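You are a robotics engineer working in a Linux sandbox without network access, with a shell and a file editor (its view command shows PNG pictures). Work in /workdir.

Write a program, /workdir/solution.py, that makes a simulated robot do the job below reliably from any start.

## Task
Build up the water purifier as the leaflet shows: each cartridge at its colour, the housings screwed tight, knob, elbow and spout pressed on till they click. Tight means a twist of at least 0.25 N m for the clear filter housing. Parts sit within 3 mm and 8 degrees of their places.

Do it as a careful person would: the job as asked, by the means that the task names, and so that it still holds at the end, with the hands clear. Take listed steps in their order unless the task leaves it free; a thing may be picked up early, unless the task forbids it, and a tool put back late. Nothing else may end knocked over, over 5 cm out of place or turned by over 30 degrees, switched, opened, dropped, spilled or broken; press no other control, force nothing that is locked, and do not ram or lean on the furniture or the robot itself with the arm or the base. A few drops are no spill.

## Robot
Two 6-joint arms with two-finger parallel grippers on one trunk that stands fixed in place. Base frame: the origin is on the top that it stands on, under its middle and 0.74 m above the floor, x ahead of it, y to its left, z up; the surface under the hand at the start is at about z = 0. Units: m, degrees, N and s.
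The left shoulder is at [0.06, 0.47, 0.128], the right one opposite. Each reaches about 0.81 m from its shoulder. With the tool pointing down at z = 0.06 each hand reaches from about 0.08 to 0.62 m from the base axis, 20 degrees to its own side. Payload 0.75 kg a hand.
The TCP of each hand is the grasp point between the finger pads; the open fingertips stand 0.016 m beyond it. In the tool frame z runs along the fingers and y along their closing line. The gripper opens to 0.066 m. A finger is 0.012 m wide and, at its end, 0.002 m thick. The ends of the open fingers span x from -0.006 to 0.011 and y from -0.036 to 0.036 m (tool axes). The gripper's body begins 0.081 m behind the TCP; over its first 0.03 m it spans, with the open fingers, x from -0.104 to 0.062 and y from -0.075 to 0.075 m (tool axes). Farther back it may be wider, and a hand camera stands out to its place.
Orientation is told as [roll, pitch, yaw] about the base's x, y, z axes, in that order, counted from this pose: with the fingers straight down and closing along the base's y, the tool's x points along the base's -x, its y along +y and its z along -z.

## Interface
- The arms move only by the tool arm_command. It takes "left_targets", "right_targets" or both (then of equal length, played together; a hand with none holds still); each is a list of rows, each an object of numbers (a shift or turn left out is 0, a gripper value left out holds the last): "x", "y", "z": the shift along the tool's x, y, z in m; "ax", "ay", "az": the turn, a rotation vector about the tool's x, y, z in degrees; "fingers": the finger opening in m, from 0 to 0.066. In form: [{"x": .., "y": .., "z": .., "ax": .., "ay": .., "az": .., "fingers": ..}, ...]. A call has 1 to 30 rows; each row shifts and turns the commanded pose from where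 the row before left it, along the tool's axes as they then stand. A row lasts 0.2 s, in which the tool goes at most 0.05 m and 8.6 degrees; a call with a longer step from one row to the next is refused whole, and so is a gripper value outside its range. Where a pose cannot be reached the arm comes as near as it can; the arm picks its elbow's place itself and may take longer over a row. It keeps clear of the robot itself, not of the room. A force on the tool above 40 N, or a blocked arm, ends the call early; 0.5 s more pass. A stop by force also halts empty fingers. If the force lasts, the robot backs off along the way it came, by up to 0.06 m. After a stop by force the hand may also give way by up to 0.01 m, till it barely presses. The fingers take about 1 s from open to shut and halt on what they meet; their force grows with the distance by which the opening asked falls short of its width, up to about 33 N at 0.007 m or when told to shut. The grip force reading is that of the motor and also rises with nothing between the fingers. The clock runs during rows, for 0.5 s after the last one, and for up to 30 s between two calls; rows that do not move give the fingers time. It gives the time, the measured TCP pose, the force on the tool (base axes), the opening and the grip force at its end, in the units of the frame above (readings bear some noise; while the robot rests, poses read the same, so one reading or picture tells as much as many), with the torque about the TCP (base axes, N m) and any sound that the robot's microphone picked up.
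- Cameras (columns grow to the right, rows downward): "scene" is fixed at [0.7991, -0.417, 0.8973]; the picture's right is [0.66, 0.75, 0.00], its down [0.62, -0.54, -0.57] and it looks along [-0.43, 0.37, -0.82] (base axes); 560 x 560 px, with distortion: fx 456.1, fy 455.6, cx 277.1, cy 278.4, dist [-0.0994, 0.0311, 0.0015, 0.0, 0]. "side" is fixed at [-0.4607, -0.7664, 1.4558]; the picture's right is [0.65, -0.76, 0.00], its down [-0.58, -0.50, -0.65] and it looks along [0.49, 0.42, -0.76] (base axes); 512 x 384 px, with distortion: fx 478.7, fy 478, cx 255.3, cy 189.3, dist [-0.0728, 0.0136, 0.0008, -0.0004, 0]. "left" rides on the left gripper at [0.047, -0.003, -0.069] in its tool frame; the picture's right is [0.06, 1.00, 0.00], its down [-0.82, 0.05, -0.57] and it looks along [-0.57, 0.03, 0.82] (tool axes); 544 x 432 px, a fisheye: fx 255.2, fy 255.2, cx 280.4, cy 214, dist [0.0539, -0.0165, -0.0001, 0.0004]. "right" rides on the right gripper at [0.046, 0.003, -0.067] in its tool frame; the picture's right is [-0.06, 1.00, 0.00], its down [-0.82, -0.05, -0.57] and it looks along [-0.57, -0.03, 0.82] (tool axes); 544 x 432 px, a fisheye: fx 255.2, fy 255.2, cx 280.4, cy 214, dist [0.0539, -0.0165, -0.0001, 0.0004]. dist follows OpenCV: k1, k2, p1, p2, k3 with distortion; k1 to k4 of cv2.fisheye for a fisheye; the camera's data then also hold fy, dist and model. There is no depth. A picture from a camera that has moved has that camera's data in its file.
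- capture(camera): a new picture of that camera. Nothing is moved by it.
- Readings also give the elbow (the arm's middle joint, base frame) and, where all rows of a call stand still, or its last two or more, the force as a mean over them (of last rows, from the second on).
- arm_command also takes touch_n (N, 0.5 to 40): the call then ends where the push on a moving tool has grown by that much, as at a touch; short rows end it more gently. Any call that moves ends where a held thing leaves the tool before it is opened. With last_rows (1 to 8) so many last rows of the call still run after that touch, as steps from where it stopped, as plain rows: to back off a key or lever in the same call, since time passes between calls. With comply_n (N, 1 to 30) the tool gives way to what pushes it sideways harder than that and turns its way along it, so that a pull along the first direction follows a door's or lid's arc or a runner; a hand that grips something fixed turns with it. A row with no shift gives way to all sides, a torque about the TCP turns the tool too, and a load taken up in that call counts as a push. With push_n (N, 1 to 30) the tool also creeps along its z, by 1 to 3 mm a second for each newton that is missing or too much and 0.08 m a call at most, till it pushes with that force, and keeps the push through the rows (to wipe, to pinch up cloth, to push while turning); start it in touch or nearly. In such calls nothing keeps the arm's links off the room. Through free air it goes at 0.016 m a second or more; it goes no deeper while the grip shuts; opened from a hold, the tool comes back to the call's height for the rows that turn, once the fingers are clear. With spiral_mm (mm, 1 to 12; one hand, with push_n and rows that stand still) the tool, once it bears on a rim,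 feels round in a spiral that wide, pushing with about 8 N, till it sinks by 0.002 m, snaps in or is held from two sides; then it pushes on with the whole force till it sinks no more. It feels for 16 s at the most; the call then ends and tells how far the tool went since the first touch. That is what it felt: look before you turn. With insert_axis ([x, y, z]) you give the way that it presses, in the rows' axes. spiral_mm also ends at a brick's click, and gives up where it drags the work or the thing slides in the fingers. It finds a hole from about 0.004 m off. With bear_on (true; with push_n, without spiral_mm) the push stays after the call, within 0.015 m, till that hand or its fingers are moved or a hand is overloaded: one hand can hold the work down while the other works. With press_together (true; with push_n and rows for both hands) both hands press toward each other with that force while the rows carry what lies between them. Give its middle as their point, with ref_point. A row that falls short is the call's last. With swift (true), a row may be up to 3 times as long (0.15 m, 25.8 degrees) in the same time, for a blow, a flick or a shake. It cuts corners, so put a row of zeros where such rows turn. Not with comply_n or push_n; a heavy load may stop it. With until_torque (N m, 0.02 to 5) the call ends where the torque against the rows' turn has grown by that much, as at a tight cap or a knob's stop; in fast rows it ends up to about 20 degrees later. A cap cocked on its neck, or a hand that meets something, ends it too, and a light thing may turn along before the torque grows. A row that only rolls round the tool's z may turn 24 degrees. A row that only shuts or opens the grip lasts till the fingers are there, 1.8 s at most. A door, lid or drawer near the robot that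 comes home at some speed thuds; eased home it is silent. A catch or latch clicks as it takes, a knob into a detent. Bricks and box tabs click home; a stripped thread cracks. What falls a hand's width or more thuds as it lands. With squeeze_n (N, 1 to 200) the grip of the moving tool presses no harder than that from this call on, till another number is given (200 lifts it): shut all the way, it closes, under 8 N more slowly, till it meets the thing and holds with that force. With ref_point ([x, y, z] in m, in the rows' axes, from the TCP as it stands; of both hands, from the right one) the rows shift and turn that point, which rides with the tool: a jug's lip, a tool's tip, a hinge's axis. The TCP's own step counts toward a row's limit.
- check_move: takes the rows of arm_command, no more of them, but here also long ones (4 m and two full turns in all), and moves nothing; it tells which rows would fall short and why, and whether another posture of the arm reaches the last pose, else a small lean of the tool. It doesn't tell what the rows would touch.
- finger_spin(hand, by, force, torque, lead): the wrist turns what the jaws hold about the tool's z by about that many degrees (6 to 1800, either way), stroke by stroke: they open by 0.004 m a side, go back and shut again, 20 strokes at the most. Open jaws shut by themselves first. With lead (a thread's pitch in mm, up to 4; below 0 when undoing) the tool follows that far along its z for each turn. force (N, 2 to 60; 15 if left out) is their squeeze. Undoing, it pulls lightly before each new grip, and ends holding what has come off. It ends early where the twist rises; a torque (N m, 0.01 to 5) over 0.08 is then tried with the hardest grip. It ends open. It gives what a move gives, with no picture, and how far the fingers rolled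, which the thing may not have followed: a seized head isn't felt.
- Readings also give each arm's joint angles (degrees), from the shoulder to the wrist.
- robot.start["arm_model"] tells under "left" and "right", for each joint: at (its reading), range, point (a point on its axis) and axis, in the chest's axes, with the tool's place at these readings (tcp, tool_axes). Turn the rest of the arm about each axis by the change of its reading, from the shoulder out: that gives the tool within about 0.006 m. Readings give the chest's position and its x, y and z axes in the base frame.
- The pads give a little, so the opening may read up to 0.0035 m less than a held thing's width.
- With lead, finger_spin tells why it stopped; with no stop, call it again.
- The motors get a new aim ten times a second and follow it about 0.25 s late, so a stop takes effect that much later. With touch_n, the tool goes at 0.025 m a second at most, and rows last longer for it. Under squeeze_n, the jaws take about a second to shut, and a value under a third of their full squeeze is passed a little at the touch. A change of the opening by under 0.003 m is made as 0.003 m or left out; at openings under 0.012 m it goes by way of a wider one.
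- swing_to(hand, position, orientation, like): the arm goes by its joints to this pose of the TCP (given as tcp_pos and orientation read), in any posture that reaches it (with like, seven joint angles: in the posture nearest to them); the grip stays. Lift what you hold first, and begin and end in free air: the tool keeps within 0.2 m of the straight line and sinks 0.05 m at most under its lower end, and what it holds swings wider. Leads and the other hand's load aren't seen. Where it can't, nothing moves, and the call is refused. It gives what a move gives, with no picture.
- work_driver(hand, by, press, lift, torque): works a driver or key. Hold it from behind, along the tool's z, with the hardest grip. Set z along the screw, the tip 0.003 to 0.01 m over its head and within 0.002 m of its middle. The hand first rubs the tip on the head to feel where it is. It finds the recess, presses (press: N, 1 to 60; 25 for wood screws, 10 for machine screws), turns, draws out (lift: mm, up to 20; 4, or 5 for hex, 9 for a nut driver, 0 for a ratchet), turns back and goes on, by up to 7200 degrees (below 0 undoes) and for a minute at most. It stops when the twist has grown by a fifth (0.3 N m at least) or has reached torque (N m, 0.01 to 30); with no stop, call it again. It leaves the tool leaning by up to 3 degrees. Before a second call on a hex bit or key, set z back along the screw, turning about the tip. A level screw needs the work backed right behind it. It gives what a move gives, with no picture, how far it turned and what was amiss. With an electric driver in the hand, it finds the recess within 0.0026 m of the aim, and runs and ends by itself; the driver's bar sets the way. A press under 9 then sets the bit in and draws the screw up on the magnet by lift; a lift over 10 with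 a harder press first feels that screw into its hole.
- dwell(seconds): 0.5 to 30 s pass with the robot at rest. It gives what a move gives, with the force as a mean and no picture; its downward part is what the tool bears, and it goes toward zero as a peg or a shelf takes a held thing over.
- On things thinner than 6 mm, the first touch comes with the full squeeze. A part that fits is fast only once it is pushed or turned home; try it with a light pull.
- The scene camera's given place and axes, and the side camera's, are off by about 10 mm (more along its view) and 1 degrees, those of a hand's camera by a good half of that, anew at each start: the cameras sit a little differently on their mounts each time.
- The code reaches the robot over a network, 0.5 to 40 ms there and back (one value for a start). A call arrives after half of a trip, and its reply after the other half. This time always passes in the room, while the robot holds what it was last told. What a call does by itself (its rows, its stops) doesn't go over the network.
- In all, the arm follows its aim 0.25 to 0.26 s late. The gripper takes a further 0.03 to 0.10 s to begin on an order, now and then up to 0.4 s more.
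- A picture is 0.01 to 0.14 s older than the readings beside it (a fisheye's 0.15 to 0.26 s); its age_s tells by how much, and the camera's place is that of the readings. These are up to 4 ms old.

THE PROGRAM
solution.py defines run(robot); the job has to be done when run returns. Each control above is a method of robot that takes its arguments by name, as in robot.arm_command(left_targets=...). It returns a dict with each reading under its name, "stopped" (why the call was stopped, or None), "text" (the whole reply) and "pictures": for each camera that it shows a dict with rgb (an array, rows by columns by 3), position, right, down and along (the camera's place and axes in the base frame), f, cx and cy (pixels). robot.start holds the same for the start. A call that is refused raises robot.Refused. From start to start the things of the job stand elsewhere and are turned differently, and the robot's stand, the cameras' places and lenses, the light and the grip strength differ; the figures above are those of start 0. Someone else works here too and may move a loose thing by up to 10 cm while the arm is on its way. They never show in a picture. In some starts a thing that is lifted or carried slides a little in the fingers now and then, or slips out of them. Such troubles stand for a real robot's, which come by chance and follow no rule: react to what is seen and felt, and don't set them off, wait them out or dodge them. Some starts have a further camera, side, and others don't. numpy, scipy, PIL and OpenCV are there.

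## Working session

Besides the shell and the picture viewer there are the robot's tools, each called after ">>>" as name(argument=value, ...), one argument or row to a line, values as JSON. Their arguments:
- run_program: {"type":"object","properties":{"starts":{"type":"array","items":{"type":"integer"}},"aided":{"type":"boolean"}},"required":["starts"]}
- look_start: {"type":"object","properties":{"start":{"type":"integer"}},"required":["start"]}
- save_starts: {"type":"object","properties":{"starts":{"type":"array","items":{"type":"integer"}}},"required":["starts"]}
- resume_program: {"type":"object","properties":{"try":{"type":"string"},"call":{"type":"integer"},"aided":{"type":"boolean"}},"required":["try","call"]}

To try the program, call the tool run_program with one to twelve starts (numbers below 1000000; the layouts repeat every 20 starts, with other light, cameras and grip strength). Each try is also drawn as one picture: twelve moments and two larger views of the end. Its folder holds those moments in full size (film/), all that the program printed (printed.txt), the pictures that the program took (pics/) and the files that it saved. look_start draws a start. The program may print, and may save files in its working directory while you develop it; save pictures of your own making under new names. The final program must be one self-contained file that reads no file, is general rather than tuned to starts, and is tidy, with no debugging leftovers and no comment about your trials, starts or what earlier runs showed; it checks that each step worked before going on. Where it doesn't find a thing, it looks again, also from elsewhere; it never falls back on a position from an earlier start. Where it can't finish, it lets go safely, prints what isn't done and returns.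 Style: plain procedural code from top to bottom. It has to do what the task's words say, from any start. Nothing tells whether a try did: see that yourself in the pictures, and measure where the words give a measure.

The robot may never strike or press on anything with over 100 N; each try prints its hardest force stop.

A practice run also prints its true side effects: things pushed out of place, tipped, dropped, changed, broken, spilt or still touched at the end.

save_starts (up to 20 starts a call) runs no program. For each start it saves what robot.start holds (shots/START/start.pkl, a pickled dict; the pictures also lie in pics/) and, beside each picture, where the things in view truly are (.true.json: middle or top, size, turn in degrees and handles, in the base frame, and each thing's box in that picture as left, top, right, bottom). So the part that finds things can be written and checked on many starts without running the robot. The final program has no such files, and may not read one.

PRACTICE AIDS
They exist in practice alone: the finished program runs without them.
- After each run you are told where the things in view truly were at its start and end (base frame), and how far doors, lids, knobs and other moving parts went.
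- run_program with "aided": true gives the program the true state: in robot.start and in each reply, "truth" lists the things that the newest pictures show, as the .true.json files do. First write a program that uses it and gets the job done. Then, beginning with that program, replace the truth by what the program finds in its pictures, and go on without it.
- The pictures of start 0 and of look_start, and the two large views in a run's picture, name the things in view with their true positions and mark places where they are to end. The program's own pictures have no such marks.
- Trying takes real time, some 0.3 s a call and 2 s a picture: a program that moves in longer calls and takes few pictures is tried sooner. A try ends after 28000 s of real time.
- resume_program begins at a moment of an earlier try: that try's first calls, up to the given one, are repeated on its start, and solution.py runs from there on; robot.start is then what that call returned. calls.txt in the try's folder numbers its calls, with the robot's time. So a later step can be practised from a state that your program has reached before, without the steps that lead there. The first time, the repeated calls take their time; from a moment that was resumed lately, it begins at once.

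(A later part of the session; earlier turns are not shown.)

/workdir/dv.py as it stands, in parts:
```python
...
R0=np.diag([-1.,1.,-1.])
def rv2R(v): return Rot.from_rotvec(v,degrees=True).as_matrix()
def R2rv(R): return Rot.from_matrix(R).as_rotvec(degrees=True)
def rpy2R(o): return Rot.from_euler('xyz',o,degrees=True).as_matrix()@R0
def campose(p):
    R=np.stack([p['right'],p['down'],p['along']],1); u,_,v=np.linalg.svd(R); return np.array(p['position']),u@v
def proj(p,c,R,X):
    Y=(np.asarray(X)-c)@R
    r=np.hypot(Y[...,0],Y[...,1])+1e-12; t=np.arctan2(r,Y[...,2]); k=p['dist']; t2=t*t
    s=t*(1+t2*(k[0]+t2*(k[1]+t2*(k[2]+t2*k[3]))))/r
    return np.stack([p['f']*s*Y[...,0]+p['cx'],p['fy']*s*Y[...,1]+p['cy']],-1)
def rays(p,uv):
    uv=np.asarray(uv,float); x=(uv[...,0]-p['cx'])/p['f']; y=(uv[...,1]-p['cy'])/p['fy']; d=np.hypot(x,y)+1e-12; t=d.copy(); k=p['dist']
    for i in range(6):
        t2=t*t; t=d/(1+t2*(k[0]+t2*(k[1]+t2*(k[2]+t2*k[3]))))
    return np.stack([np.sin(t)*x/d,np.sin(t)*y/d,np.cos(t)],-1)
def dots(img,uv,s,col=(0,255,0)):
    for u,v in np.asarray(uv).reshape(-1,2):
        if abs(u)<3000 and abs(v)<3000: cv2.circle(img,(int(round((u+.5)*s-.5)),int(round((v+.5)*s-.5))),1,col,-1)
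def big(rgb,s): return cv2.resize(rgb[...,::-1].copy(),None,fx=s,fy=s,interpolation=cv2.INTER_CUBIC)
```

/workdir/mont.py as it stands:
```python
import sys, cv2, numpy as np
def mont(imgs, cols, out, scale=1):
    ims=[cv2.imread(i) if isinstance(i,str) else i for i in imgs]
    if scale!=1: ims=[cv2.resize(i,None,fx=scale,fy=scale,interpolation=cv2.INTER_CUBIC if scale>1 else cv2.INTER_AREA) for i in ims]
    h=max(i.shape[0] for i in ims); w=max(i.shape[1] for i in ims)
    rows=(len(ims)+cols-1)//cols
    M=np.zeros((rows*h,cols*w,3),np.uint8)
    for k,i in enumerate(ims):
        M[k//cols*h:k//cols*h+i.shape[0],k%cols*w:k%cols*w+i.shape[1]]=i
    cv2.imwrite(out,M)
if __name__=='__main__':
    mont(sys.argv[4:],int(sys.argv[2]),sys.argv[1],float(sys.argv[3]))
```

>>> run_program(
  starts=[3,23,15],
  aided=true,
)

```text
start 3: the program ran to its end; ended at 109 s after 136 calls; force stops 0; side effects: none; picture: runs/005_start3/film.png
truly, at the start (base frame, m): purifier base middle [0.359, -0.014, 0.029], turned 43.0 degrees; red sealing ring middle [0.31, 0.373, 0.013], turned -90.0 degrees; white filter cartridge middle [0.446, 0.319, 0.047], turned 173.0 degrees; blue cartridge stopper middle [0.528, 0.237, 0.013], turned -92.0 degrees; red sealing ring middle [0.31, 0.285, 0.013], turned -90.0 degrees; black filter cartridge middle [0.499, 0.174, 0.047], turned -107.0 degrees; blue cartridge stopper middle [0.448, 0.398, 0.013], turned 116.0 degrees; red sealing ring middle [0.31, 0.197, 0.013], turned -90.0 degrees; orange filter cartridge middle [0.511, 0.367, 0.047], turned 28.0 degrees; blue cartridge stopper middle [0.395, 0.197, 0.013], turned -90.0 degrees; clear filter housing middle [0.48, -0.237, 0.061], turned -90.0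 degrees; clear filter housing middle [0.48, -0.325, 0.061], turned -90.0 degrees; clear filter housing middle [0.49, -0.399, 0.032], turned 139.0 degrees; blue inlet elbow middle [0.373, -0.35, 0.022], turned -90.0 degrees; black flow knob middle [0.289, -0.427, 0.014], turned 29.0 degrees; swan neck spout middle [0.359, -0.255, 0.076], turned -90.0 degrees
truly, at the end (base frame, m): purifier base middle [0.359, -0.014, 0.029], turned 43.0 degrees; red sealing ring middle [0.31, 0.373, 0.013], turned -90.0 degrees; white filter cartridge middle [0.446, 0.319, 0.047], turned 173.0 degrees; blue cartridge stopper middle [0.528, 0.237, 0.013], turned -92.0 degrees; red sealing ring middle [0.31, 0.285, 0.013], turned -90.0 degrees; black filter cartridge middle [0.499, 0.174, 0.047], turned -107.0 degrees; blue cartridge stopper middle [0.448, 0.398, 0.013], turned 116.0 degrees; red sealing ring middle [0.31, 0.197, 0.013], turned -90.0 degrees; orange filter cartridge middle [0.511, 0.367, 0.047], turned 28.0 degrees; blue cartridge stopper middle [0.395, 0.197, 0.013], turned -90.0 degrees; clear filter housing middle [0.48, -0.237, 0.061], turned -90.0 degrees; clear filter housing middle [0.48, -0.325, 0.061], turned -90.0 degrees; clear filter housing middle [0.49, -0.399, 0.032], turned 139.0 degrees; blue inlet elbow middle [0.373, -0.35, 0.022], turned -90.0 degrees; black flow knob middle [0.289, -0.427, 0.014], turned 29.0 degrees; swan neck spout middle [0.359, -0.255, 0.076], turned -90.0 degrees
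 r [ 0.   0.2 -0.3] F [-11.8, -11.1, -5.7] T [0.22, -0.14, -0.03] g 0.066 0.1 84.9 {'left_mean force': [1.82, -0.93, 0.61], 'right_mean force': [-11.68, -11.46, -5.96]}
r go [ 0.4266 -0.0901  0.2355] e [  1.7  -0.7 -12.1] r [-1.1  1.2 -0.3] F [5.2, 4.3, -1.6] T [-0.09, 0.19, -0.04] g 0.066 0.0 87.4 {'left_mean force': [1.89, -0.98, 0.45], 'right_mean force': [4.88, 4.59, -2.01]}
r go [ 0.3795 -0.1372  0.1752] e [ 2.3  0.2 -5.8] r [-0.6  0.6  0.1] F [10.3, 10.8, 1.8] T [-0.25, 0.11, 0.03] g 0.066 0.0 90.3 {'left_mean force': [1.54, -0.9, 0.1], 'right_mean force': [10.24, 10.32, 2.0]}
r go [ 0.3636 -0.1472  0.223 ] e [-2.3 -0.8  1.4] r [ 0.  -0.   0.6] F [-10.2, -9.8, -6.3] T [0.16, -0.26, 0.02] g 0.066 0.2 92.5 {'left_mean force': [-1.49, 0.0, -1.23], 'right_mean force': [-9.45, -9.84, -6.29]}
r go [ 0.3447 -0.0685  0.1625] e [-0.6 -0.9 -0.1] r [-0.1 -0.1  0.1] F [-8.7, -12.4, -4.2] T [0.11, 0.01, 0.03] g 0.066 0.0 94.6 {'left_mean force': [-1.63, 0.09, -1.27], 'right_mean force': [-9.13, -13.62, -4.84]}
r go [ 0.2551 -0.1169  0.2083] e [ 2.1 -0.5 -3.7] r [-0.6  0.1  0.1] F [6.9, 11.3, 3.4] T [-0.28, 0.1, 0.07] g 0.066 0.1 96.5 {'left_mean force': [-1.01, 0.35, -1.47], 'right_mean force': [6.87, 11.11, 3.62]}
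r go [ 0.2612 -0.1098  0.1915] e [ 0.8 -2.8  0.8] r [-0.3 -0.2 -0.2] F [-2.7, -5.4, -0.8] T [-0.12, 0.16, 0.02] g 0.066 0.1 98.5 {'left_mean force': [-1.32, 0.01, -0.78], 'right_mean force': [-2.55, -5.24, -1.38]}
r go [ 0.2588 -0.0117  0.1654] e [-0.  -0.3  1.2] r [-0.1 -0.2  0.3] F [-6.5, -16.2, -5.9] T [0.2, -0.22, -0.03] g 0.066 0.1 100.6 {'left_mean force': [-1.27, 0.23, -0.87], 'right_mean force': [-7.3, -16.7, -5.73]}
r go [ 0.1987 -0.0372  0.1944] e [ 1.2  0.1 -4.3] r [-0.9 -0.2 -0.1] F [2.6, 12.7, 2.9] T [-0.26, 0.15, -0.08] g 0.066 0.0 102.9 {'left_mean force': [-0.79, 0.29, -0.49], 'right_mean force': [3.43, 12.67, 2.39]}
r go [0.2262 0.0036 0.1659] e [-0.4 -3.1  0. ] r [-0.3 -0.3  0. ] F [-4.5, -11.5, -4.1] T [0.27, -0.1, 0.01] g 0.066 0.0 104.6 {'left_mean force': [-1.1, -0.07, -0.28], 'right_mean force': [-3.93, -12.4, -3.95]}
r go [0.2494 0.0294 0.2204] e [-0.9 -1.4  0.8] r [-0.2 -0.3  0.3] F [-6.0, -13.4, -6.0] T [0.24, -0.09, 0.03] g 0.066 0.1 106.8 {'left_mean force': [-1.02, 0.07, -0.64], 'right_mean force': [-4.81, -13.17, -5.86]}
r go [0.3084 0.0083 0.1989] e [-0.7  1.1  5.6] r [ 0.4 -0.5  0.4] F [0.4, 1.4, 4.5] T [-0.2, 0.17, -0.03] g 0.066 0.0 109.0 {'left_mean force': [-0.91, -0.01, -0.5], 'right_mean force': [0.4, 1.26, 4.57]}

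start 23: the program ran to its end; ended at 108 s after 136 calls; force stops 0; side effects: none; picture: runs/005_start23/film.png
truly, at the start (base frame, m): purifier base middle [0.359, -0.014, 0.029], turned 43.0 degrees; red sealing ring middle [0.31, 0.373, 0.013], turned -90.0 degrees; white filter cartridge middle [0.446, 0.319, 0.047], turned 173.0 degrees; blue cartridge stopper middle [0.528, 0.237, 0.013], turned -92.0 degrees; red sealing ring middle [0.31, 0.285, 0.013], turned -90.0 degrees; black filter cartridge middle [0.499, 0.174, 0.047], turned -107.0 degrees; blue cartridge stopper middle [0.448, 0.398, 0.013], turned 116.0 degrees; red sealing ring middle [0.31, 0.197, 0.013], turned -90.0 degrees; orange filter cartridge middle [0.511, 0.367, 0.047], turned 28.0 degrees; blue cartridge stopper middle [0.395, 0.197, 0.013], turned -90.0 degrees; clear filter housing middle [0.48, -0.237, 0.061], turned -90.0 degrees; clear filter housing middle [0.48, -0.325, 0.061], turned -90.0 degrees; clear filter housing middle [0.49, -0.399, 0.032], turned 139.0 degrees; blue inlet elbow middle [0.373, -0.35, 0.022], turned -90.0 degrees; black flow knob middle [0.289, -0.427, 0.014], turned 29.0 degrees; swan neck spout middle [0.359, -0.255, 0.076], turned -90.0 degrees
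truly, at the end (base frame, m): purifier base middle [0.359, -0.014, 0.029], turned 43.0 degrees; red sealing ring middle [0.31, 0.373, 0.013], turned -90.0 degrees; white filter cartridge middle [0.446, 0.319, 0.047], turned 173.0 degrees; blue cartridge stopper middle [0.528, 0.237, 0.013], turned -92.0 degrees; red sealing ring middle [0.31, 0.285, 0.013], turned -90.0 degrees; black filter cartridge middle [0.499, 0.174, 0.047], turned -107.0 degrees; blue cartridge stopper middle [0.448, 0.398, 0.013], turned 116.0 degrees; red sealing ring middle [0.31, 0.197, 0.013], turned -90.0 degrees; orange filter cartridge middle [0.511, 0.367, 0.047], turned 28.0 degrees; blue cartridge stopper middle [0.395, 0.197, 0.013], turned -90.0 degrees; clear filter housing middle [0.48, -0.237, 0.061], turned -90.0 degrees; clear filter housing middle [0.48, -0.325, 0.061], turned -90.0 degrees; clear filter housing middle [0.49, -0.399, 0.032], turned 139.0 degrees; blue inlet elbow middle [0.373, -0.35, 0.022], turned -90.0 degrees; black flow knob middle [0.289, -0.427, 0.014], turned 29.0 degrees; swan neck spout middle [0.359, -0.255, 0.076], turned -90.0 degrees
 [-0.1  0.3 -0.2] F [-10.7, -11.0, -6.1] T [0.25, -0.15, -0.02] g 0.0659 0.1 84.8 {'left_mean force': [2.08, -1.27, 0.51], 'right_mean force': [-12.04, -11.29, -6.0]}
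r go [ 0.4266 -0.0901  0.2355] e [  2.6  -1.  -13.8] r [-1.3  1.  -0.3] F [0.5, 0.6, -5.8] T [0.12, -0.22, -0.03] g 0.0659 0.1 87.1 {'left_mean force': [2.09, -0.84, 0.28], 'right_mean force': [0.61, 0.4, -6.12]}
r go [ 0.3795 -0.1372  0.1752] e [ 2.5 -0.5 -3.7] r [-0.6  0.6  0.2] F [10.4, 9.0, 2.2] T [-0.1, 0.14, 0.01] g 0.0659 0.0 90.0 {'left_mean force': [1.49, -0.97, 0.5], 'right_mean force': [10.11, 9.91, 1.95]}
r go [ 0.3636 -0.1472  0.223 ] e [-1.1 -2.5  0.5] r [ 0.1 -0.3  0.4] F [-9.7, -9.2, -6.2] T [0.12, -0.32, 0.01] g 0.0659 0.1 92.1 {'left_mean force': [1.8, -0.85, 0.21], 'right_mean force': [-9.64, -9.74, -6.2]}
r go [ 0.3447 -0.0685  0.1625] e [-1.7  0.  -0.2] r [0.1 0.  0.2] F [-10.0, -13.5, -4.4] T [0.26, -0.11, 0.0] g 0.0659 0.1 94.2 {'left_mean force': [1.29, -0.74, 0.18], 'right_mean force': [-9.66, -13.78, -5.27]}
r go [ 0.2551 -0.1169  0.2083] e [ 0.4  0.3 -1.9] r [-0.7  0.1  0.2] F [7.1, 10.3, 3.6] T [-0.22, 0.05, 0.07] g 0.0659 0.1 96.1 {'left_mean force': [1.06, -0.41, 0.37], 'right_mean force': [6.69, 11.37, 4.03]}
r go [ 0.2612 -0.1098  0.1915] e [-0.1 -2.   1.1] r [-0.1 -0.2 -0.1] F [-3.9, -6.7, -1.3] T [-0.16, -0.02, 0.03] g 0.0659 0.1 98.0 {'left_mean force': [1.4, -0.77, 0.05], 'right_mean force': [-2.35, -4.91, -0.65]}
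r go [ 0.2588 -0.0117  0.1654] e [ 1.5 -2.1  0.5] r [-0.1 -0.5  0.2] F [-7.6, -16.2, -5.6] T [0.23, -0.18, 0.01] g 0.0659 0.0 100.1 {'left_mean force': [1.35, -0.92, 0.32], 'right_mean force': [-7.27, -16.72, -5.75]}
r go [ 0.1987 -0.0372  0.1944] e [ 0.6 -0.1 -4.8] r [-0.9 -0.1  0.2] F [4.2, 13.0, 1.8] T [-0.26, 0.15, -0.08] g 0.0659 0.0 102.4 {'left_mean force': [0.92, -0.29, 0.13], 'right_mean force': [3.13, 12.5, 2.58]}
r go [0.2262 0.0036 0.1659] e [-2.2 -2.2 -0.3] r [-0.1 -0.5 -0.1] F [-4.1, -11.1, -3.5] T [0.22, -0.16, 0.01] g 0.0659 0.0 104.1 {'left_mean force': [0.82, -0.69, -0.09], 'right_mean force': [-3.53, -11.86, -3.46]}
r go [0.2494 0.0294 0.2204] e [-2.7 -2.  -1.1] r [-0.2 -0.3  0.4] F [-4.0, -13.5, -6.9] T [0.25, -0.15, 0.06] g 0.0659 0.0 106.2 {'left_mean force': [0.8, -0.31, 0.11], 'right_mean force': [-4.77, -13.36, -5.86]}
r go [0.3084 0.0083 0.1989] e [-1.5 -1.2  5.6] r [ 0.3 -0.4  0.4] F [0.7, 1.4, 4.7] T [-0.13, 0.17, -0.01] g 0.0659 0.0 108.3 {'left_mean force': [0.88, -0.09, 0.35], 'right_mean force': [0.22, 1.01, 4.39]}

start 15: the program ran to its end; ended at 107 s after 136 calls; force stops 0; side effects: none; picture: runs/005_start15/film.png
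truly, at the start (base frame, m): purifier base middle [0.32, 0.005, 0.029], turned -165.0 degrees; red sealing ring middle [0.26, 0.373, 0.013], turned -90.0 degrees; white filter cartridge middle [0.419, 0.259, 0.047], turned -96.0 degrees; blue cartridge stopper middle [0.374, 0.391, 0.013], turned 126.0 degrees; red sealing ring middle [0.26, 0.285, 0.013], turned -90.0 degrees; black filter cartridge middle [0.43, 0.197, 0.047], turned -90.0 degrees; blue cartridge stopper middle [0.36, 0.301, 0.013], turned -135.0 degrees; red sealing ring middle [0.26, 0.197, 0.013], turned -90.0 degrees; orange filter cartridge middle [0.433, 0.397, 0.047], turned 162.0 degrees; blue cartridge stopper middle [0.345, 0.197, 0.013], turned -90.0 degrees; clear filter housing middle [0.397, -0.236, 0.032], turned -29.0 degrees; clear filter housing middle [0.43, -0.325, 0.061], turned -90.0 degrees; clear filter housing middle [0.43, -0.413, 0.061], turned -90.0 degrees; blue inlet elbow middle [0.346, -0.303, 0.012], turned -149.0 degrees; black flow knob middle [0.295, -0.403, 0.014], turned 158.0 degrees; swan neck spout middle [0.309, -0.255, 0.076], turned -90.0 degrees
truly, at the end (base frame, m): purifier base middle [0.32, 0.005, 0.029], turned -165.0 degrees; red sealing ring middle [0.26, 0.373, 0.013], turned -90.0 degrees; white filter cartridge middle [0.419, 0.259, 0.047], turned -96.0 degrees; blue cartridge stopper middle [0.374, 0.391, 0.013], turned 126.0 degrees; red sealing ring middle [0.26, 0.285, 0.013], turned -90.0 degrees; black filter cartridge middle [0.43, 0.197, 0.047], turned -90.0 degrees; blue cartridge stopper middle [0.36, 0.301, 0.013], turned -135.0 degrees; red sealing ring middle [0.26, 0.197, 0.013], turned -90.0 degrees; orange filter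 cartridge middle [0.433, 0.397, 0.047], turned 162.0 degrees; blue cartridge stopper middle [0.345, 0.197, 0.013], turned -90.0 degrees; clear filter housing middle [0.397, -0.236, 0.032], turned -29.0 degrees; clear filter housing middle [0.43, -0.325, 0.061], turned -90.0 degrees; clear filter housing middle [0.43, -0.413, 0.061], turned -90.0 degrees; blue inlet elbow middle [0.346, -0.303, 0.012], turned -149.0 degrees; black flow knob middle [0.295, -0.403, 0.014], turned 158.0 degrees; swan neck spout middle [0.309, -0.255, 0.076], turned -90.0 degrees
0.178 ] e [ 0.6  1.2 -5.2] r [-0.9  0.5  0. ] F [8.6, 8.6, 1.4] T [-0.27, 0.18, 0.09] g 0.0659 0.0 83.7 {'left_mean force': [1.6, -0.19, -0.86], 'right_mean force': [9.36, 9.44, 1.06]}
r go [ 0.4175 -0.0387  0.2608] e [ 0.2 -0.9  1.7] r [ 0.3  0.2 -0.2] F [-10.8, -13.9, -8.3] T [0.31, -0.12, 0.01] g 0.0659 0.0 85.9 {'left_mean force': [1.25, 0.1, -0.96], 'right_mean force': [-10.52, -13.49, -8.6]}
r go [ 0.4123 -0.1243  0.206 ] e [ 2.1  0.8 -6.8] r [-0.7  0.8  0.3] F [10.5, 10.0, 2.1] T [-0.24, 0.15, 0.04] g 0.0659 0.1 88.4 {'left_mean force': [1.27, 0.0, -0.77], 'right_mean force': [11.42, 9.98, 3.1]}
r go [ 0.3777 -0.0951  0.1681] e [ 0.7 -0.9  3.5] r [ 0.5 -0.3  0.1] F [-3.1, -3.6, -0.2] T [0.28, -0.13, 0.0] g 0.0659 0.0 90.4 {'left_mean force': [1.34, -0.15, -0.73], 'right_mean force': [-1.11, -1.27, 2.61]}
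r go [ 0.3553 -0.147   0.1637] e [ 1.   2.5 -5.4] r [-0.3  0.4  0.4] F [9.4, 9.2, 0.7] T [-0.07, 0.05, 0.05] g 0.0659 0.0 92.5 {'left_mean force': [1.29, 0.19, -0.55], 'right_mean force': [8.71, 9.17, 0.57]}
r go [ 0.2461 -0.147   0.1639] e [ 1.1  1.1 -2.4] r [-0.2 -0.  -0.2] F [4.9, 8.6, 1.8] T [-0.23, 0.2, -0.04] g 0.0659 0.0 94.3 {'left_mean force': [1.04, -0.02, -0.28], 'right_mean force': [4.91, 8.58, 1.71]}
r go [ 0.2094 -0.159   0.1839] e [-1.   0.1 -4. ] r [-0.8 -0.   0.3] F [0.2, 1.6, -6.0] T [0.21, -0.25, 0.04] g 0.0659 0.1 96.4 {'left_mean force': [1.45, 0.16, -0.1], 'right_mean force': [-0.33, 1.48, -5.82]}
r go [ 0.2485 -0.0901  0.2444] e [-0.8 -1.2  2.5] r [ 0.3 -0.3  0.3] F [-6.1, -11.5, -7.1] T [0.19, -0.22, 0.03] g 0.0659 0.0 98.4 {'left_mean force': [1.4, 0.03, -0.08], 'right_mean force': [-5.78, -10.52, -6.5]}
r go [ 0.1786 -0.0206  0.1987] e [ 0.7 -0.5  5.7] r [ 0.6 -0.4  0.1] F [0.1, 0.2, 4.4] T [-0.23, 0.16, 0.0] g 0.0659 0.1 100.3 {'left_mean force': [1.23, -0.24, -0.07], 'right_mean force': [-0.31, 0.44, 4.41]}
r go [0.1896 0.0153 0.1623] e [ 2.   0.4 -7. ] r [-1.  -0.  -0.1] F [3.2, 13.0, 1.7] T [-0.3, 0.13, -0.02] g 0.0659 0.0 102.8 {'left_mean force': [1.13, 0.16, -0.18], 'right_mean force': [3.43, 13.12, 1.39]}
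r go [0.195  0.0355 0.1946] e [0.4 0.4 2.1] r [-0.  -0.4  0.6] F [-5.4, -16.7, -6.7] T [0.23, -0.15, 0.02] g 0.0659 0.1 104.7 {'left_mean force': [1.02, -0.18, 0.08], 'right_mean force': [-4.88, -17.24, -6.38]}
r go [0.2494 0.04   0.1907] e [ 0.4  1.8 -9. ] r [-1.1  0.3  0.3] F [5.8, 16.7, 3.7] T [-0.32, 0.03, 0.0] g 0.0659 0.1 106.9 {'left_mean force': [1.02, 0.17, -0.08], 'right_mean force': [6.34, 17.65, 3.36]}
```

```bash
cd /workdir; cat > dfit.py <<'E'
from dv import *
def cyl(c,x,y,r,z0,z1,n=36,c0=None,parts='tbs'):
    c0=c if c0 is None else c0
    ph=np.arctan2(c0[1]-y,c0[0]-x); D=np.hypot(c0[1]-y,c0[0]-x); al=np.arccos(min(1,r/D))
    X=[];T=[];O=[]
    def arc(a0,a1,m,z,s):
        a=a0+(a1-a0)*(np.arange(m)+.5)/m; u=np.c_[np.cos(a),np.sin(a),0*a]
        X.append(u*r+[x,y,z]);T.append(np.c_[-u[:,1],u[:,0],0*a]);O.append(u+[0,0,s])
    if 't' in parts: arc(ph+al,ph+2*np.pi-al,n//2,z1,1)
    if 'b' in parts: arc(ph-al,ph+al,n//2,z0,-1)
    if 'o' in parts: arc(0,2*np.pi,n,z1,1)
    if 's' in parts:
        for s in(-1,1):
            u=np.array([np.cos(ph+s*al),np.sin(ph+s*al),0]); z=z0+(z1-z0)*np.array([.25,.5,.75])
            X.append(u*r+np.c_[0*z+x,0*z+y,z]);T.append(np.tile([0,0,1.],(3,1)));O.append(np.tile(u,(3,1)))
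    return np.concatenate(X),np.concatenate(T),np.concatenate(O)
def slab(c,a,b,H,n=16):
    X=[];T=[];O=[]
    for o,t,d,l in(([0,1,0],[1,0,0],b,a),([0,-1,0],[1,0,0],b,a),([1,0,0],[0,1,0],a,b),([-1,0,0],[0,1,0],a,b)):
        o=np.array(o,float);t=np.array(t,float); m=n if l==a else n//2
        s=np.linspace(-1,1,m)*(l-.012); near=c@o>d
        X.append(o*d+s[:,None]*t+[0,0,np.nan if near else H]);T.append(np.tile(t,(m,1)));O.append(np.tile(o+[0,0,1],(m,1)))
    return np.concatenate(X),np.concatenate(T),np.concatenate(O)
def normals(p,c,R,X,T,O):
    uv=proj(p,c,R,X); t=proj(p,c,R,X+1e-4*T)-uv; n=np.c_[t[:,1],-t[:,0]]; n/=np.linalg.norm(n,axis=1,keepdims=True)+1e-12
    n*=np.sign(np.sum(n*(proj(p,c,R,X+1e-4*O)-uv),1))[:,None]
    return uv,n
def sample(F,P):
    P=np.nan_to_num(P,nan=-99).astype(np.float32)
    return cv2.remap(F,P[...,0],P[...,1],cv2.INTER_LINEAR,borderMode=cv2.BORDER_REPLICATE)
def search(F,uv,n,rng):
    s=np.arange(-rng-1,rng+1.01,.5); P=uv[:,None]+s[None,:,None]*n[:,None]
    f=sample(F,P); g=f[:,:-4]-f[:,4:]; s=s[2:-2]
    k=np.clip(np.argmax(g*(1-.4*(s/rng)**2),1),1,len(s)-2); i=np.arange(len(k))
    a,b,cc=g[i,k-1],g[i,k],g[i,k+1]
    off=s[k]+.5*np.clip(.5*(a-cc)/np.minimum(a-2*b+cc,-1e-6),-1,1)
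    return off,b
def feats(rgb):
    I=rgb.astype(np.float32); R,G,B=I[...,0],I[...,1],I[...,2]
    return {'blue':B-R,'white':B.copy(),'unblue':R-B,'dark':-G,'unred':-R,'red':R.copy()}
def freemask(rgb):
    m=(cv2.GaussianBlur(rgb,(5,5),0).max(2)<62).astype(np.uint8)
    n,l,st,_=cv2.connectedComponentsWithStats(m)
    return 1-cv2.dilate((st[l,4]>3000).astype(np.uint8)*m,np.ones((9,9),np.uint8))
NAMES='H rb hb yb sx rp hp px py ph pr bev'.split()
D0=np.array([.028,.022,.040,.028,.08,.006,.058,.11,-.044,.044,.007,.001])
def base(c,D):
    H,rb,hb,yb,sx,rp,hp,px,py,ph,pr,bev=D
    out=[]
    for i in(-1,0,1):
        out.append(('blue',cyl(c,i*sx,yb,rb,H,hb,40,parts='tb')))
        out.append(('unblue',cyl(c,i*sx,yb,rp,hb,hp,12,parts='tb')))
    out.append(('white',slab(c,.135,.066,H-bev)))
    return out
def flat(m):
    return [np.concatenate([q[1][k] for q in m]) for k in range(3)]+[np.concatenate([[q[0]]*len(q[1][0]) for q in m])]
def measure(p,F,free,c,R,m,rng):
    X,T,O,nm=flat(m); uv,n=normals(p,c,R,X,T,O); off=np.zeros(len(X));g=off.copy()
    for k in set(nm):
        i=nm==k; off[i],g[i]=search(F[k],uv[i],n[i],rng)
    ok=(sample(free.astype(np.float32),uv[None])[0]>.99)&(g>20)&np.isfinite(X[:,2])&(uv[:,0]>3)&(uv[:,0]<540)&(uv[:,1]>3)&(uv[:,1]<428)
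    return uv+off[:,None]*n,n,ok,nm
def fitcam(p,c,R,model,coarse=True):
    F=feats(p['rgb']); free=freemask(p['rgb'])
    if coarse:
        X,T,O,nm=flat(model(c)); uv,n=normals(p,c,R,X,T,O); i=(nm=='blue')
        G=cv2.GaussianBlur(F['blue'],(0,0),2)
        sh=np.stack(np.meshgrid(np.arange(-40,41,2),np.arange(-40,41,2)),-1).reshape(-1,2)
        sc=np.clip(sample(G,uv[i][None]+sh[:,None]-3*n[i])-sample(G,uv[i][None]+sh[:,None]+3*n[i]),0,100).sum(1)
        s=sh[np.argmax(sc)]; u0=uv[i].mean(0); a,b=rays(p,u0),rays(p,u0+s)
        R=R@Rot.from_rotvec(np.cross(b,a)).as_matrix()
    for rng in(10,8,5,3,2,2):
        m=model(c); q,n,ok,nm=measure(p,F,free,c,R,m,rng); X=flat(m)[0]
        def res(x):
            return np.r_[np.sum((proj(p,c+x[:3]*1e-3,R@rv2R(x[3:]),X[ok])-q[ok])*n[ok],1),x[:3]*.02,x[3:]*.1]
        s=least_squares(res,np.zeros(6),loss='cauchy',f_scale=rng/5); c=c+s.x[:3]*1e-3; R=R@rv2R(s.x[3:])
    return c,R,(q,n,ok,nm),np.median(np.abs(s.fun))
def load(run):
    out=[]
    for tag,h,d,last in pickle.load(open(run+'/log.pkl','rb')):
        p=d['pictures'][h]; c,R=campose(p); b=[t for t in d['truth'] if 'base' in t['name']][0]
        B=rv2R([0,0,b['yaw']]); o=np.array([*b['centre'][:2],0])
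        out.append(dict(h=h,p=p,last=last,B=B,o=o,c0=c,R0=R,c=B.T@(c-o),R=B.T@R))
    return out
E
python3 - <<'E'
from dfit import *
V=load('runs/004_start10')[:6]+load('runs/005_start3')[::3]
D=D0.copy()
free=[0,1,2,3,4,5]
for it in range(4):
    for v in V:
        v['c'],v['R'],v['m'],e=fitcam(v['p'],v['c'],v['R'],lambda c:base(c,D),it==0); v['e']=e
    def res(x):
        DD=D.copy(); DD[free]+=x[:len(free)]*1e-3; r=[]; bias=x[len(free):len(free)+3]
        for k,v in enumerate(V):
            y=x[len(free)+3+6*k:][:6]; q,n,ok,nm=v['m']; X=flat(base(v['c'],DD))[0]
            r.append((np.sum((proj(v['p'],v['c']+y[:3]*1e-3,v['R']@rv2R(y[3:]),X)-q)*n,1)+bias[0]*(nm=='blue')+bias[1]*(nm=='unblue')+bias[2]*(nm=='white'))[ok])
        return np.r_[np.concatenate(r),bias*1]
    s=least_squares(res,np.zeros(len(free)+3+6*len(V)),loss='soft_l1',f_scale=.5,max_nfev=12)
    D[free]+=s.x[:len(free)]*1e-3
    for k,v in enumerate(V):
        y=s.x[len(free)+3+6*k:][:6]; v['c']=v['c']+y[:3]*1e-3; v['R']=v['R']@rv2R(y[3:])
    print(dict(zip(NAMES,(D*1000).round(2))),s.x[len(free):len(free)+3],np.median(np.abs(s.fun)),np.array([v['e'] for v in V]).round(2))
ims=[]
for v in V[1:13:2]:
    im=big(v['p']['rgb'],2); X=flat(base(v['c'],D))[0]; ok=v['m'][2]; dots(im,proj(v['p'],v['c'],v['R'],X[ok]),2); ims.append(im[100:760,150:950])
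mont(ims,3,'v/a.png',.8)
pickle.dump((V,D),open('b1.pkl','wb'))
E
```

```text
{'H': np.float64(31.64), 'rb': np.float64(22.33), 'hb': np.float64(44.34), 'yb': np.float64(29.14), 'sx': np.float64(83.63), 'rp': np.float64(5.93), 'hp': np.float64(58.0), 'px': np.float64(110.0), 'py': np.float64(-44.0), 'ph': np.float64(44.0), 'pr': np.float64(7.0), 'bev': np.float64(1.0)} [-0.6774 -0.2935 -0.4317] 0.28948116543703195 [0.43 0.46 0.37 0.27 0.35 0.44 0.56 0.26 0.69 0.52 0.68 0.47 0.43 0.75 0.66 0.46 0.44 0.7  0.59 0.51 0.43]
{'H': np.float64(31.84), 'rb': np.float64(22.76), 'hb': np.float64(45.05), 'yb': np.float64(28.83), 'sx': np.float64(85.79), 'rp': np.float64(5.98), 'hp': np.float64(58.0), 'px': np.float64(110.0), 'py': np.float64(-44.0), 'ph': np.float64(44.0), 'pr': np.float64(7.0), 'bev': np.float64(1.0)} [-0.9697 -0.3934 -1.3709] 0.22668853090208219 [0.78 0.39 0.2  0.27 0.28 0.46 0.55 0.55 0.86 0.5  0.54 0.56 0.5  0.8  0.53 0.41 0.42 0.8  0.55 0.49 0.5 ]
{'H': np.float64(31.33), 'rb': np.float64(23.12), 'hb': np.float64(44.89), 'yb': np.float64(28.65), 'sx': np.float64(87.31), 'rp': np.float64(6.16), 'hp': np.float64(58.0), 'px': np.float64(110.0), 'py': np.float64(-44.0), 'ph': np.float64(44.0), 'pr': np.float64(7.0), 'bev': np.float64(1.0)} [-1.0276 -0.4845 -1.1319] 0.2136329590845698 [0.76 0.43 0.21 0.31 0.23 0.43 0.73 0.5  0.78 0.56 0.5  0.48 0.55 0.9  0.56 0.35 0.48 0.77 0.69 0.64 0.5 ]
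{'H': np.float64(31.02), 'rb': np.float64(23.19), 'hb': np.float64(44.69), 'yb': np.float64(28.68), 'sx': np.float64(87.84), 'rp': np.float64(6.23), 'hp': np.float64(58.0), 'px': np.float64(110.0), 'py': np.float64(-44.0), 'ph': np.float64(44.0), 'pr': np.float64(7.0), 'bev': np.float64(1.0)} [-0.9885 -0.5204 -1.0507] 0.20997611474678735 [0.57 0.45 0.27 0.2  0.23 0.41 0.64 0.51 0.82 0.61 0.56 0.42 0.44 0.72 0.66 0.42 0.5  0.76 0.6  0.57 0.5 ]
```

View /workdir/v/a.png

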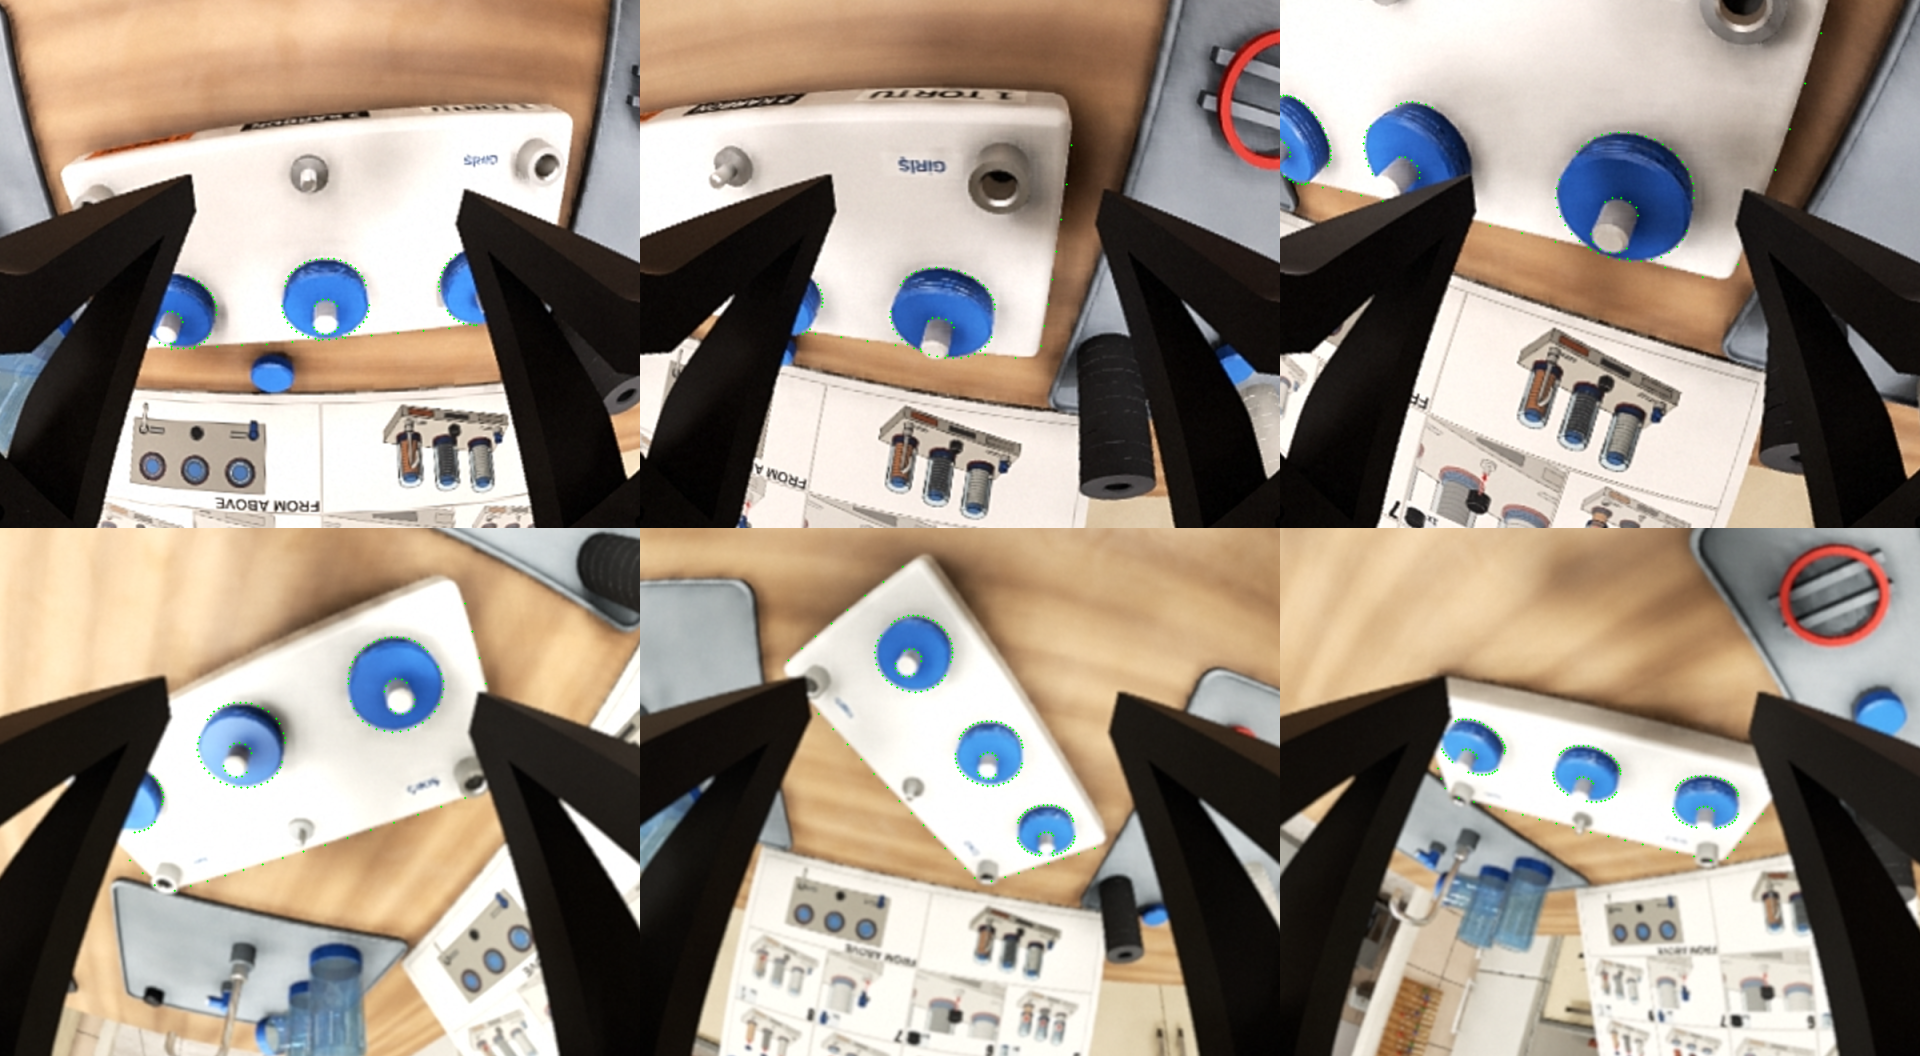

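```bash
cd /workdir; python3 - <<'E'
import dfit
from dfit import *
def feats(rgb):
    I=(rgb.astype(np.float32)/255)**2.2*255; R,G,B=I[...,0],I[...,1],I[...,2]
    return {'blue':-R,'white':B.copy(),'unblue':R.copy()}
V,D=pickle.load(open('b1.pkl','rb'))
D[4]=.088
def base2(c,D):
    m=base(c,D); m[-1]=('white',slab(c,.135-D[-1],.066-D[-1],D[0]-.001)); return m
for F in (dfit.feats,feats):
  dfit.feats=F
  free=[0,1,2,3,5,11]
  for it in range(3):
    for v in V:
        v['c'],v['R'],v['m'],e=fitcam(v['p'],v['c'],v['R'],lambda c:base2(c,D),False); v['e']=e
    def res(x):
        DD=D.copy(); DD[free]+=x[:len(free)]*1e-3; r=[]; bias=x[len(free):len(free)+3]
        for k,v in enumerate(V):
            y=x[len(free)+3+6*k:][:6]; q,n,ok,nm=v['m']; X=flat(base2(v['c'],DD))[0]
            r.append((np.sum((proj(v['p'],v['c']+y[:3]*1e-3,v['R']@rv2R(y[3:]),X)-q)*n,1)+bias[0]*(nm=='blue')+bias[1]*(nm=='unblue')+bias[2]*(nm=='white'))[ok])
        return np.r_[np.concatenate(r),bias*1]
    s=least_squares(res,np.zeros(len(free)+3+6*len(V)),loss='soft_l1',f_scale=.3,max_nfev=12)
    D[free]+=s.x[:len(free)]*1e-3
    for k,v in enumerate(V):
        y=s.x[len(free)+3+6*k:][:6]; v['c']=v['c']+y[:3]*1e-3; v['R']=v['R']@rv2R(y[3:])
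  print({NAMES[i]:float(round(D[i]*1000,2)) for i in free},s.x[len(free):len(free)+3],np.median(np.abs(s.fun)))
for v in V:
    c=v['B']@v['c']+v['o']; R=v['B']@v['R']
    print(v['h'],np.round(v['last'][v['h']+'_joint angles']),((c-v['c0'])*1000).round(1),R2rv(R@v['R0'].T).round(1),R2rv(v['R0'].T@R).round(1))
E
```

```text
Traceback (most recent call last):
  File "<stdin>", line 22, in <module>
ValueError: Residuals are not finite in the initial point.
```

```bash
cd /workdir; cat > t1.py <<'E'
import dfit
from dfit import *
def feats(rgb):
    I=(rgb.astype(np.float32)/255)**2.2*255; R,G,B=I[...,0],I[...,1],I[...,2]
    return {'blue':-R,'white':B.copy(),'unblue':R.copy()}
V,D=pickle.load(open('b1.pkl','rb'))
D[4]=.088
def base2(c,D):
    m=base(c,D); m[-1]=('white',slab(c,.135-D[-1],.066-D[-1],D[0]-.001)); return m
for F in (dfit.feats,feats):
  dfit.feats=F
  free=[0,1,2,3,5,11]
  for it in range(3):
    for v in V:
        v['c'],v['R'],v['m'],e=fitcam(v['p'],v['c'],v['R'],lambda c:base2(c,D),False); v['e']=e
    def res(x):
        DD=D.copy(); DD[free]+=x[:len(free)]*1e-3; r=[]; bias=x[len(free):len(free)+3]
        for k,v in enumerate(V):
            y=x[len(free)+3+6*k:][:6]; q,n,ok,nm=v['m']; X=flat(base2(v['c'],DD))[0]
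            r.append((np.sum((proj(v['p'],v['c']+y[:3]*1e-3,v['R']@rv2R(y[3:]),X)-q)*n,1)+bias[0]*(nm=='blue')+bias[1]*(nm=='unblue')+bias[2]*(nm=='white'))[ok])
        return np.nan_to_num(np.r_[np.concatenate(r),bias*1])
    s=least_squares(res,np.zeros(len(free)+3+6*len(V)),loss='soft_l1',f_scale=.3,max_nfev=12)
    D[free]+=s.x[:len(free)]*1e-3
    for k,v in enumerate(V):
        y=s.x[len(free)+3+6*k:][:6]; v['c']=v['c']+y[:3]*1e-3; v['R']=v['R']@rv2R(y[3:])
  print({NAMES[i]:float(round(D[i]*1000,2)) for i in free},s.x[len(free):len(free)+3],np.median(np.abs(s.fun)))
for v in V:
    c=v['B']@v['c']+v['o']; R=v['B']@v['R']
    print(v['h'],np.round(v['last'][v['h']+'_joint angles']),((c-v['c0'])*1000).round(1),R2rv(R@v['R0'].T).round(1),R2rv(v['R0'].T@R).round(1))
E
python3 t1.py
```

```text
{'H': 30.99, 'rb': 23.2, 'hb': 44.73, 'yb': 28.66, 'rp': 6.26, 'bev': 0.13} [-0.9945 -0.5271 -0.8928] 0.20415063030817016
{'H': 30.16, 'rb': 23.4, 'hb': 43.41, 'yb': 28.35, 'rp': 5.99, 'bev': 0.59} [-0.4666 -0.7744 -0.7219] 0.16882826817577157
left [ 52.  32.   0.  52.   0. 116.   0.] [3.7 4.  5.3] [-1.3  1.7 -2.7] [ 0.1 -2.8  2. ]
left [59. 18.  0. 84.  0. 77. 56.] [ 0.3  2.6 16. ] [ 0.8  1.2 -2. ] [ 1.2 -0.5  2.1]
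left [ 59.   8.   0. 110.  -3.  42.  58.] [ 0.1  4.  16.7] [ 1.3  0.6 -1. ] [0.8 0.3 1.5]
left [ 51.   1.   0. 118.  -1.  50.  53.] [ 0.4  3.8 14.6] [ 0.4  0.7 -1.1] [ 0.8 -0.4  1. ]
left [59. 15.  0. 99. -0. 56. 52.] [ 0.   3.5 16. ] [ 0.7  0.7 -1.3] [ 0.9 -0.3  1.4]
left [ 46.   5.   0. 117.  -1.  38.  54.] [-1.1  4.5 14.2] [ 0.9  0.2 -1. ] [ 0.4 -0.1  1.3]
left [  53.   35.    0.   48.   -2.   79. -133.] [-12.4  -5.3  -4.5] [ 0.6 -1.5 -0.6] [ 1.3 -1.1  0.6]
left [ 51.  24.   0.  69.   2.  86. -23.] [  2.6 -10.9  -4.7] [ 0.1 -1.8 -0.7] [-0.5  0.9  1.6]
left [67. 22.  0. 63. -6. 97. 21.] [ 6.6 -6.2 -6. ] [-0.6 -2.  -0.7] [-1.9  0.4  1. ]
left [73. 25.  0. 58. -3. 91. 80.] [ 6.8  2.2 -7.3] [-0.5 -2.5 -0.5] [-2.3 -1.2  0. ]
left [ 73.  26.   0.  61.  -5.  73. 111.] [ 4.   5.4 -6.3] [-0.2 -2.4 -0.6] [-1.3 -2.1  0. ]
left [ 58. -11.   0. 118.   8.  52.  14.] [ 8.  -8.6 -2.6] [ 0.1 -1.9 -1. ] [-1.2 -0.2  1.8]
left [ 60.  -2.   0. 103.  -3.  65.  -8.] [  5.6 -11.9  -1.9] [ 0.  -1.7 -1.1] [-0.8  0.2  1.8]
left [  43.   10.    0.   96.   14.   44. -126.] [-11.8  -9.9  -2.7] [ 0.6 -1.8 -1.2] [ 1.  -1.   1.8]
right [ 70.  35.   0.  45.  -1.  97. 103.] [-11.8   3.6  -1.4] [ 1.1 -1.9  0.4] [-0.9  1.9  0.8]
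right [73. 20.  0. 69. -4. 90. 54.] [-5.7  0.9 -1.2] [ 1.3 -1.9  0.8] [-2.2  1.1 -0.2]
right [ 55.  -8.   0. 114.  -8.  52. -21.] [2.4 4.1 5.9] [ 0.9 -2.   1.3] [-1.7 -0.2 -1.9]
right [  44.   23.    0.   61.    4.   79. -123.] [-3.4 14.2  7.5] [ 0.6 -2.6  0.5] [ 2.1 -0.6 -1.6]
right [55. 29.  0. 60. -0. 92. -8.] [ 2.5  2.8 -0.8] [ 1.2 -2.2  0.7] [-2.1 -0.7 -1.3]
right [66. 32.  0. 54.  1. 96. 70.] [-7.5  0.5 -1.6] [ 1.2 -2.1  0.6] [-2.   1.5  0.4]
right [ 71.  18.   0.  70.  -4.  68. 126.] [-16.2   2.3  -1.7] [ 1.4 -2.1  0.9] [0.4 2.6 0.3]
```

```bash
cd /workdir; cat > t2.py <<'E'
import dfit
from dfit import *
def feats(rgb):
    I=(rgb.astype(np.float32)/255)**2.2*255; R,G,B=I[...,0],I[...,1],I[...,2]
    return {'blue':-R,'white':B.copy(),'unblue':R.copy()}
D=D0.copy(); D[:6]=[.030,.0233,.0435,.028,.088,.006]
def base2(c,D):
    m=base(c,D); m[-1]=('white',slab(c,.1345,.0655,D[0]-.001)); return m
f0=dfit.feats
A={}
for s_ in (3,23,15):
    V=load(f'runs/005_start{s_}')
    for v in V:
        dfit.feats=f0; v['c'],v['R'],v['m'],e=fitcam(v['p'],v['c'],v['R'],lambda c:base2(c,D),True)
        dfit.feats=feats; v['c'],v['R'],v['m'],e=fitcam(v['p'],v['c'],v['R'],lambda c:base2(c,D),False)
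        q,n,ok,nm=v['m']; X=flat(base2(v['c'],D))[0]; ok&=np.isfinite(X[:,2])
        def res(y):
            b=y[6:]; return np.r_[(np.sum((proj(v['p'],v['c']+y[:3]*1e-3,v['R']@rv2R(y[3:6]),X)-q)*n,1)+b[0]*(nm=='blue')+b[1]*(nm=='unblue')+b[2]*(nm=='white'))[ok],(b+.6)*1.]
        s=least_squares(res,np.zeros(9),loss='cauchy',f_scale=.4)
        v['c']=v['c']+s.x[:3]*1e-3; v['R']=v['R']@rv2R(s.x[3:6]); v['cov']=np.linalg.inv(s.jac.T@s.jac+1e-6*np.eye(9))[:6,:6]*.3**2; v['e']=np.median(np.abs(s.fun)); v['bias']=s.x[6:]
        del v['m']; v['p']={k:x for k,x in v['p'].items() if k!='rgb'}
    print(s_,np.round([v['e'] for v in V],2),np.median([v['bias'] for v in V[:22]],0),np.median([v['bias'] for v in V[22:]],0),np.median([np.sqrt(np.diag(v['cov'])) for v in V],0))
    A[s_]=V
pickle.dump(A,open('cal.pkl','wb'))
E
python3 t2.py
cat > t3.py <<'E'
from dv import *
A=pickle.load(open('cal.pkl','rb'))
SH={'left':np.array([.06,.47,.128]),'right':np.array([.06,-.47,.128])}
def chain(h,q):
    s=-1 if h=='left' else 1
    q1,q2,_,q4,q5,q6,q7=q
    R1=rv2R([0,0,s*q1]); R2=R1@rv2R([0,q2,0]); e=SH[h]+R2@[.06,0,.3]
    R3=R2@rv2R([0,q4,0]); w=e+R3@[0,0,.3]; R4=R3@rv2R([0,0,s*q5]); R5=R4@rv2R([0,q6,0]); R6=R5@rv2R([0,0,s*q7])
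    t=w+R6@[0,0,.2]
    return t,R6,[SH[h],SH[h],e,w,w,w],[R1[:,2],R1[:,1],R1[:,1],R3[:,2],R4[:,1],R5[:,2]]
if __name__=='__main__':
  for v in A[3][::5]:
    h=v['h']; L=v['last']; t,R,_,_=chain(h,L[h+'_joint angles']); print(h,((t-L[h+'_tcp_pos'])*1000).round(1),R2rv(R.T@rpy2R(L[h+'_orientation'])).round(2))
E
python3 t3.py
```

```text
3 [0.15 0.18 0.18 0.23 0.11 0.12 0.13 0.12 0.12 0.15 0.13 0.2  0.14 0.13 0.12 0.12 0.13 0.13 0.12 0.13 0.19 0.17 0.13 0.19 0.15 0.15 0.13 0.12 0.21 0.16 0.15 0.13 0.12
 0.1  0.17 0.14 0.17 0.15 0.15 0.17 0.16 0.14 0.11 0.15] [-0.4734 -0.8627 -0.7343] [-0.4157 -0.6946 -0.586 ] [0.4557 0.7412 0.5437 0.1467 0.1448 0.0875]
23 [0.18 0.17 0.13 0.15 0.15 0.14 0.13 0.14 0.11 0.12 0.15 0.19 0.15 0.13 0.12 0.11 0.12 0.13 0.11 0.11 0.17 0.17 0.14 0.15 0.13 0.15 0.13 0.13 0.15 0.14 0.16 0.17 0.15
 0.09 0.14 0.14 0.15 0.14 0.11 0.15 0.15 0.15 0.13 0.13] [-0.4304 -0.8257 -0.6277] [-0.3853 -0.7333 -0.6695] [0.4502 0.7344 0.5676 0.1587 0.1509 0.0837]
15 [0.15 0.16 0.16 0.13 0.11 0.18 0.12 0.14 0.18 0.18 0.14 0.21 0.13 0.11 0.14 0.17 0.15 0.11 0.12 0.12 0.12 0.16 0.15 0.15 0.19 0.16 0.13 0.16 0.16 0.14 0.14 0.15 0.14
 0.17 0.11 0.11 0.12 0.15 0.14 0.15 0.14 0.16 0.13 0.13] [-0.3951 -0.7529 -0.7122] [-0.4912 -0.701  -0.7111] [0.5447 0.8269 0.7084 0.1817 0.1656 0.104 ]
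left [ 0.4 -0.3 -0.6] [-0.02 -0.06 -0.01]
left [ 0.3 -0.2 -0.6] [ 0.   -0.05 -0.06]
left [ 0.5 -0.5 -0.7] [ 0.06  0.02 -0.05]
left [-0.1 -0.4 -0.3] [-0.07 -0.15 -0.1 ]
left [ 0.2 -0.4 -0.7] [-0.06 -0.07 -0.12]
right [-0.3  0.5 -1.1] [-0.09 -0.09  0.12]
right [ 0.1  0.7 -0.1] [ 0.02 -0.05  0.08]
right [ 0.1 -0.1 -0.3] [ 0.04 -0.1   0.05]
right [ 0.3  0.8 -0.1] [ 0.03 -0.1  -0.  ]
```

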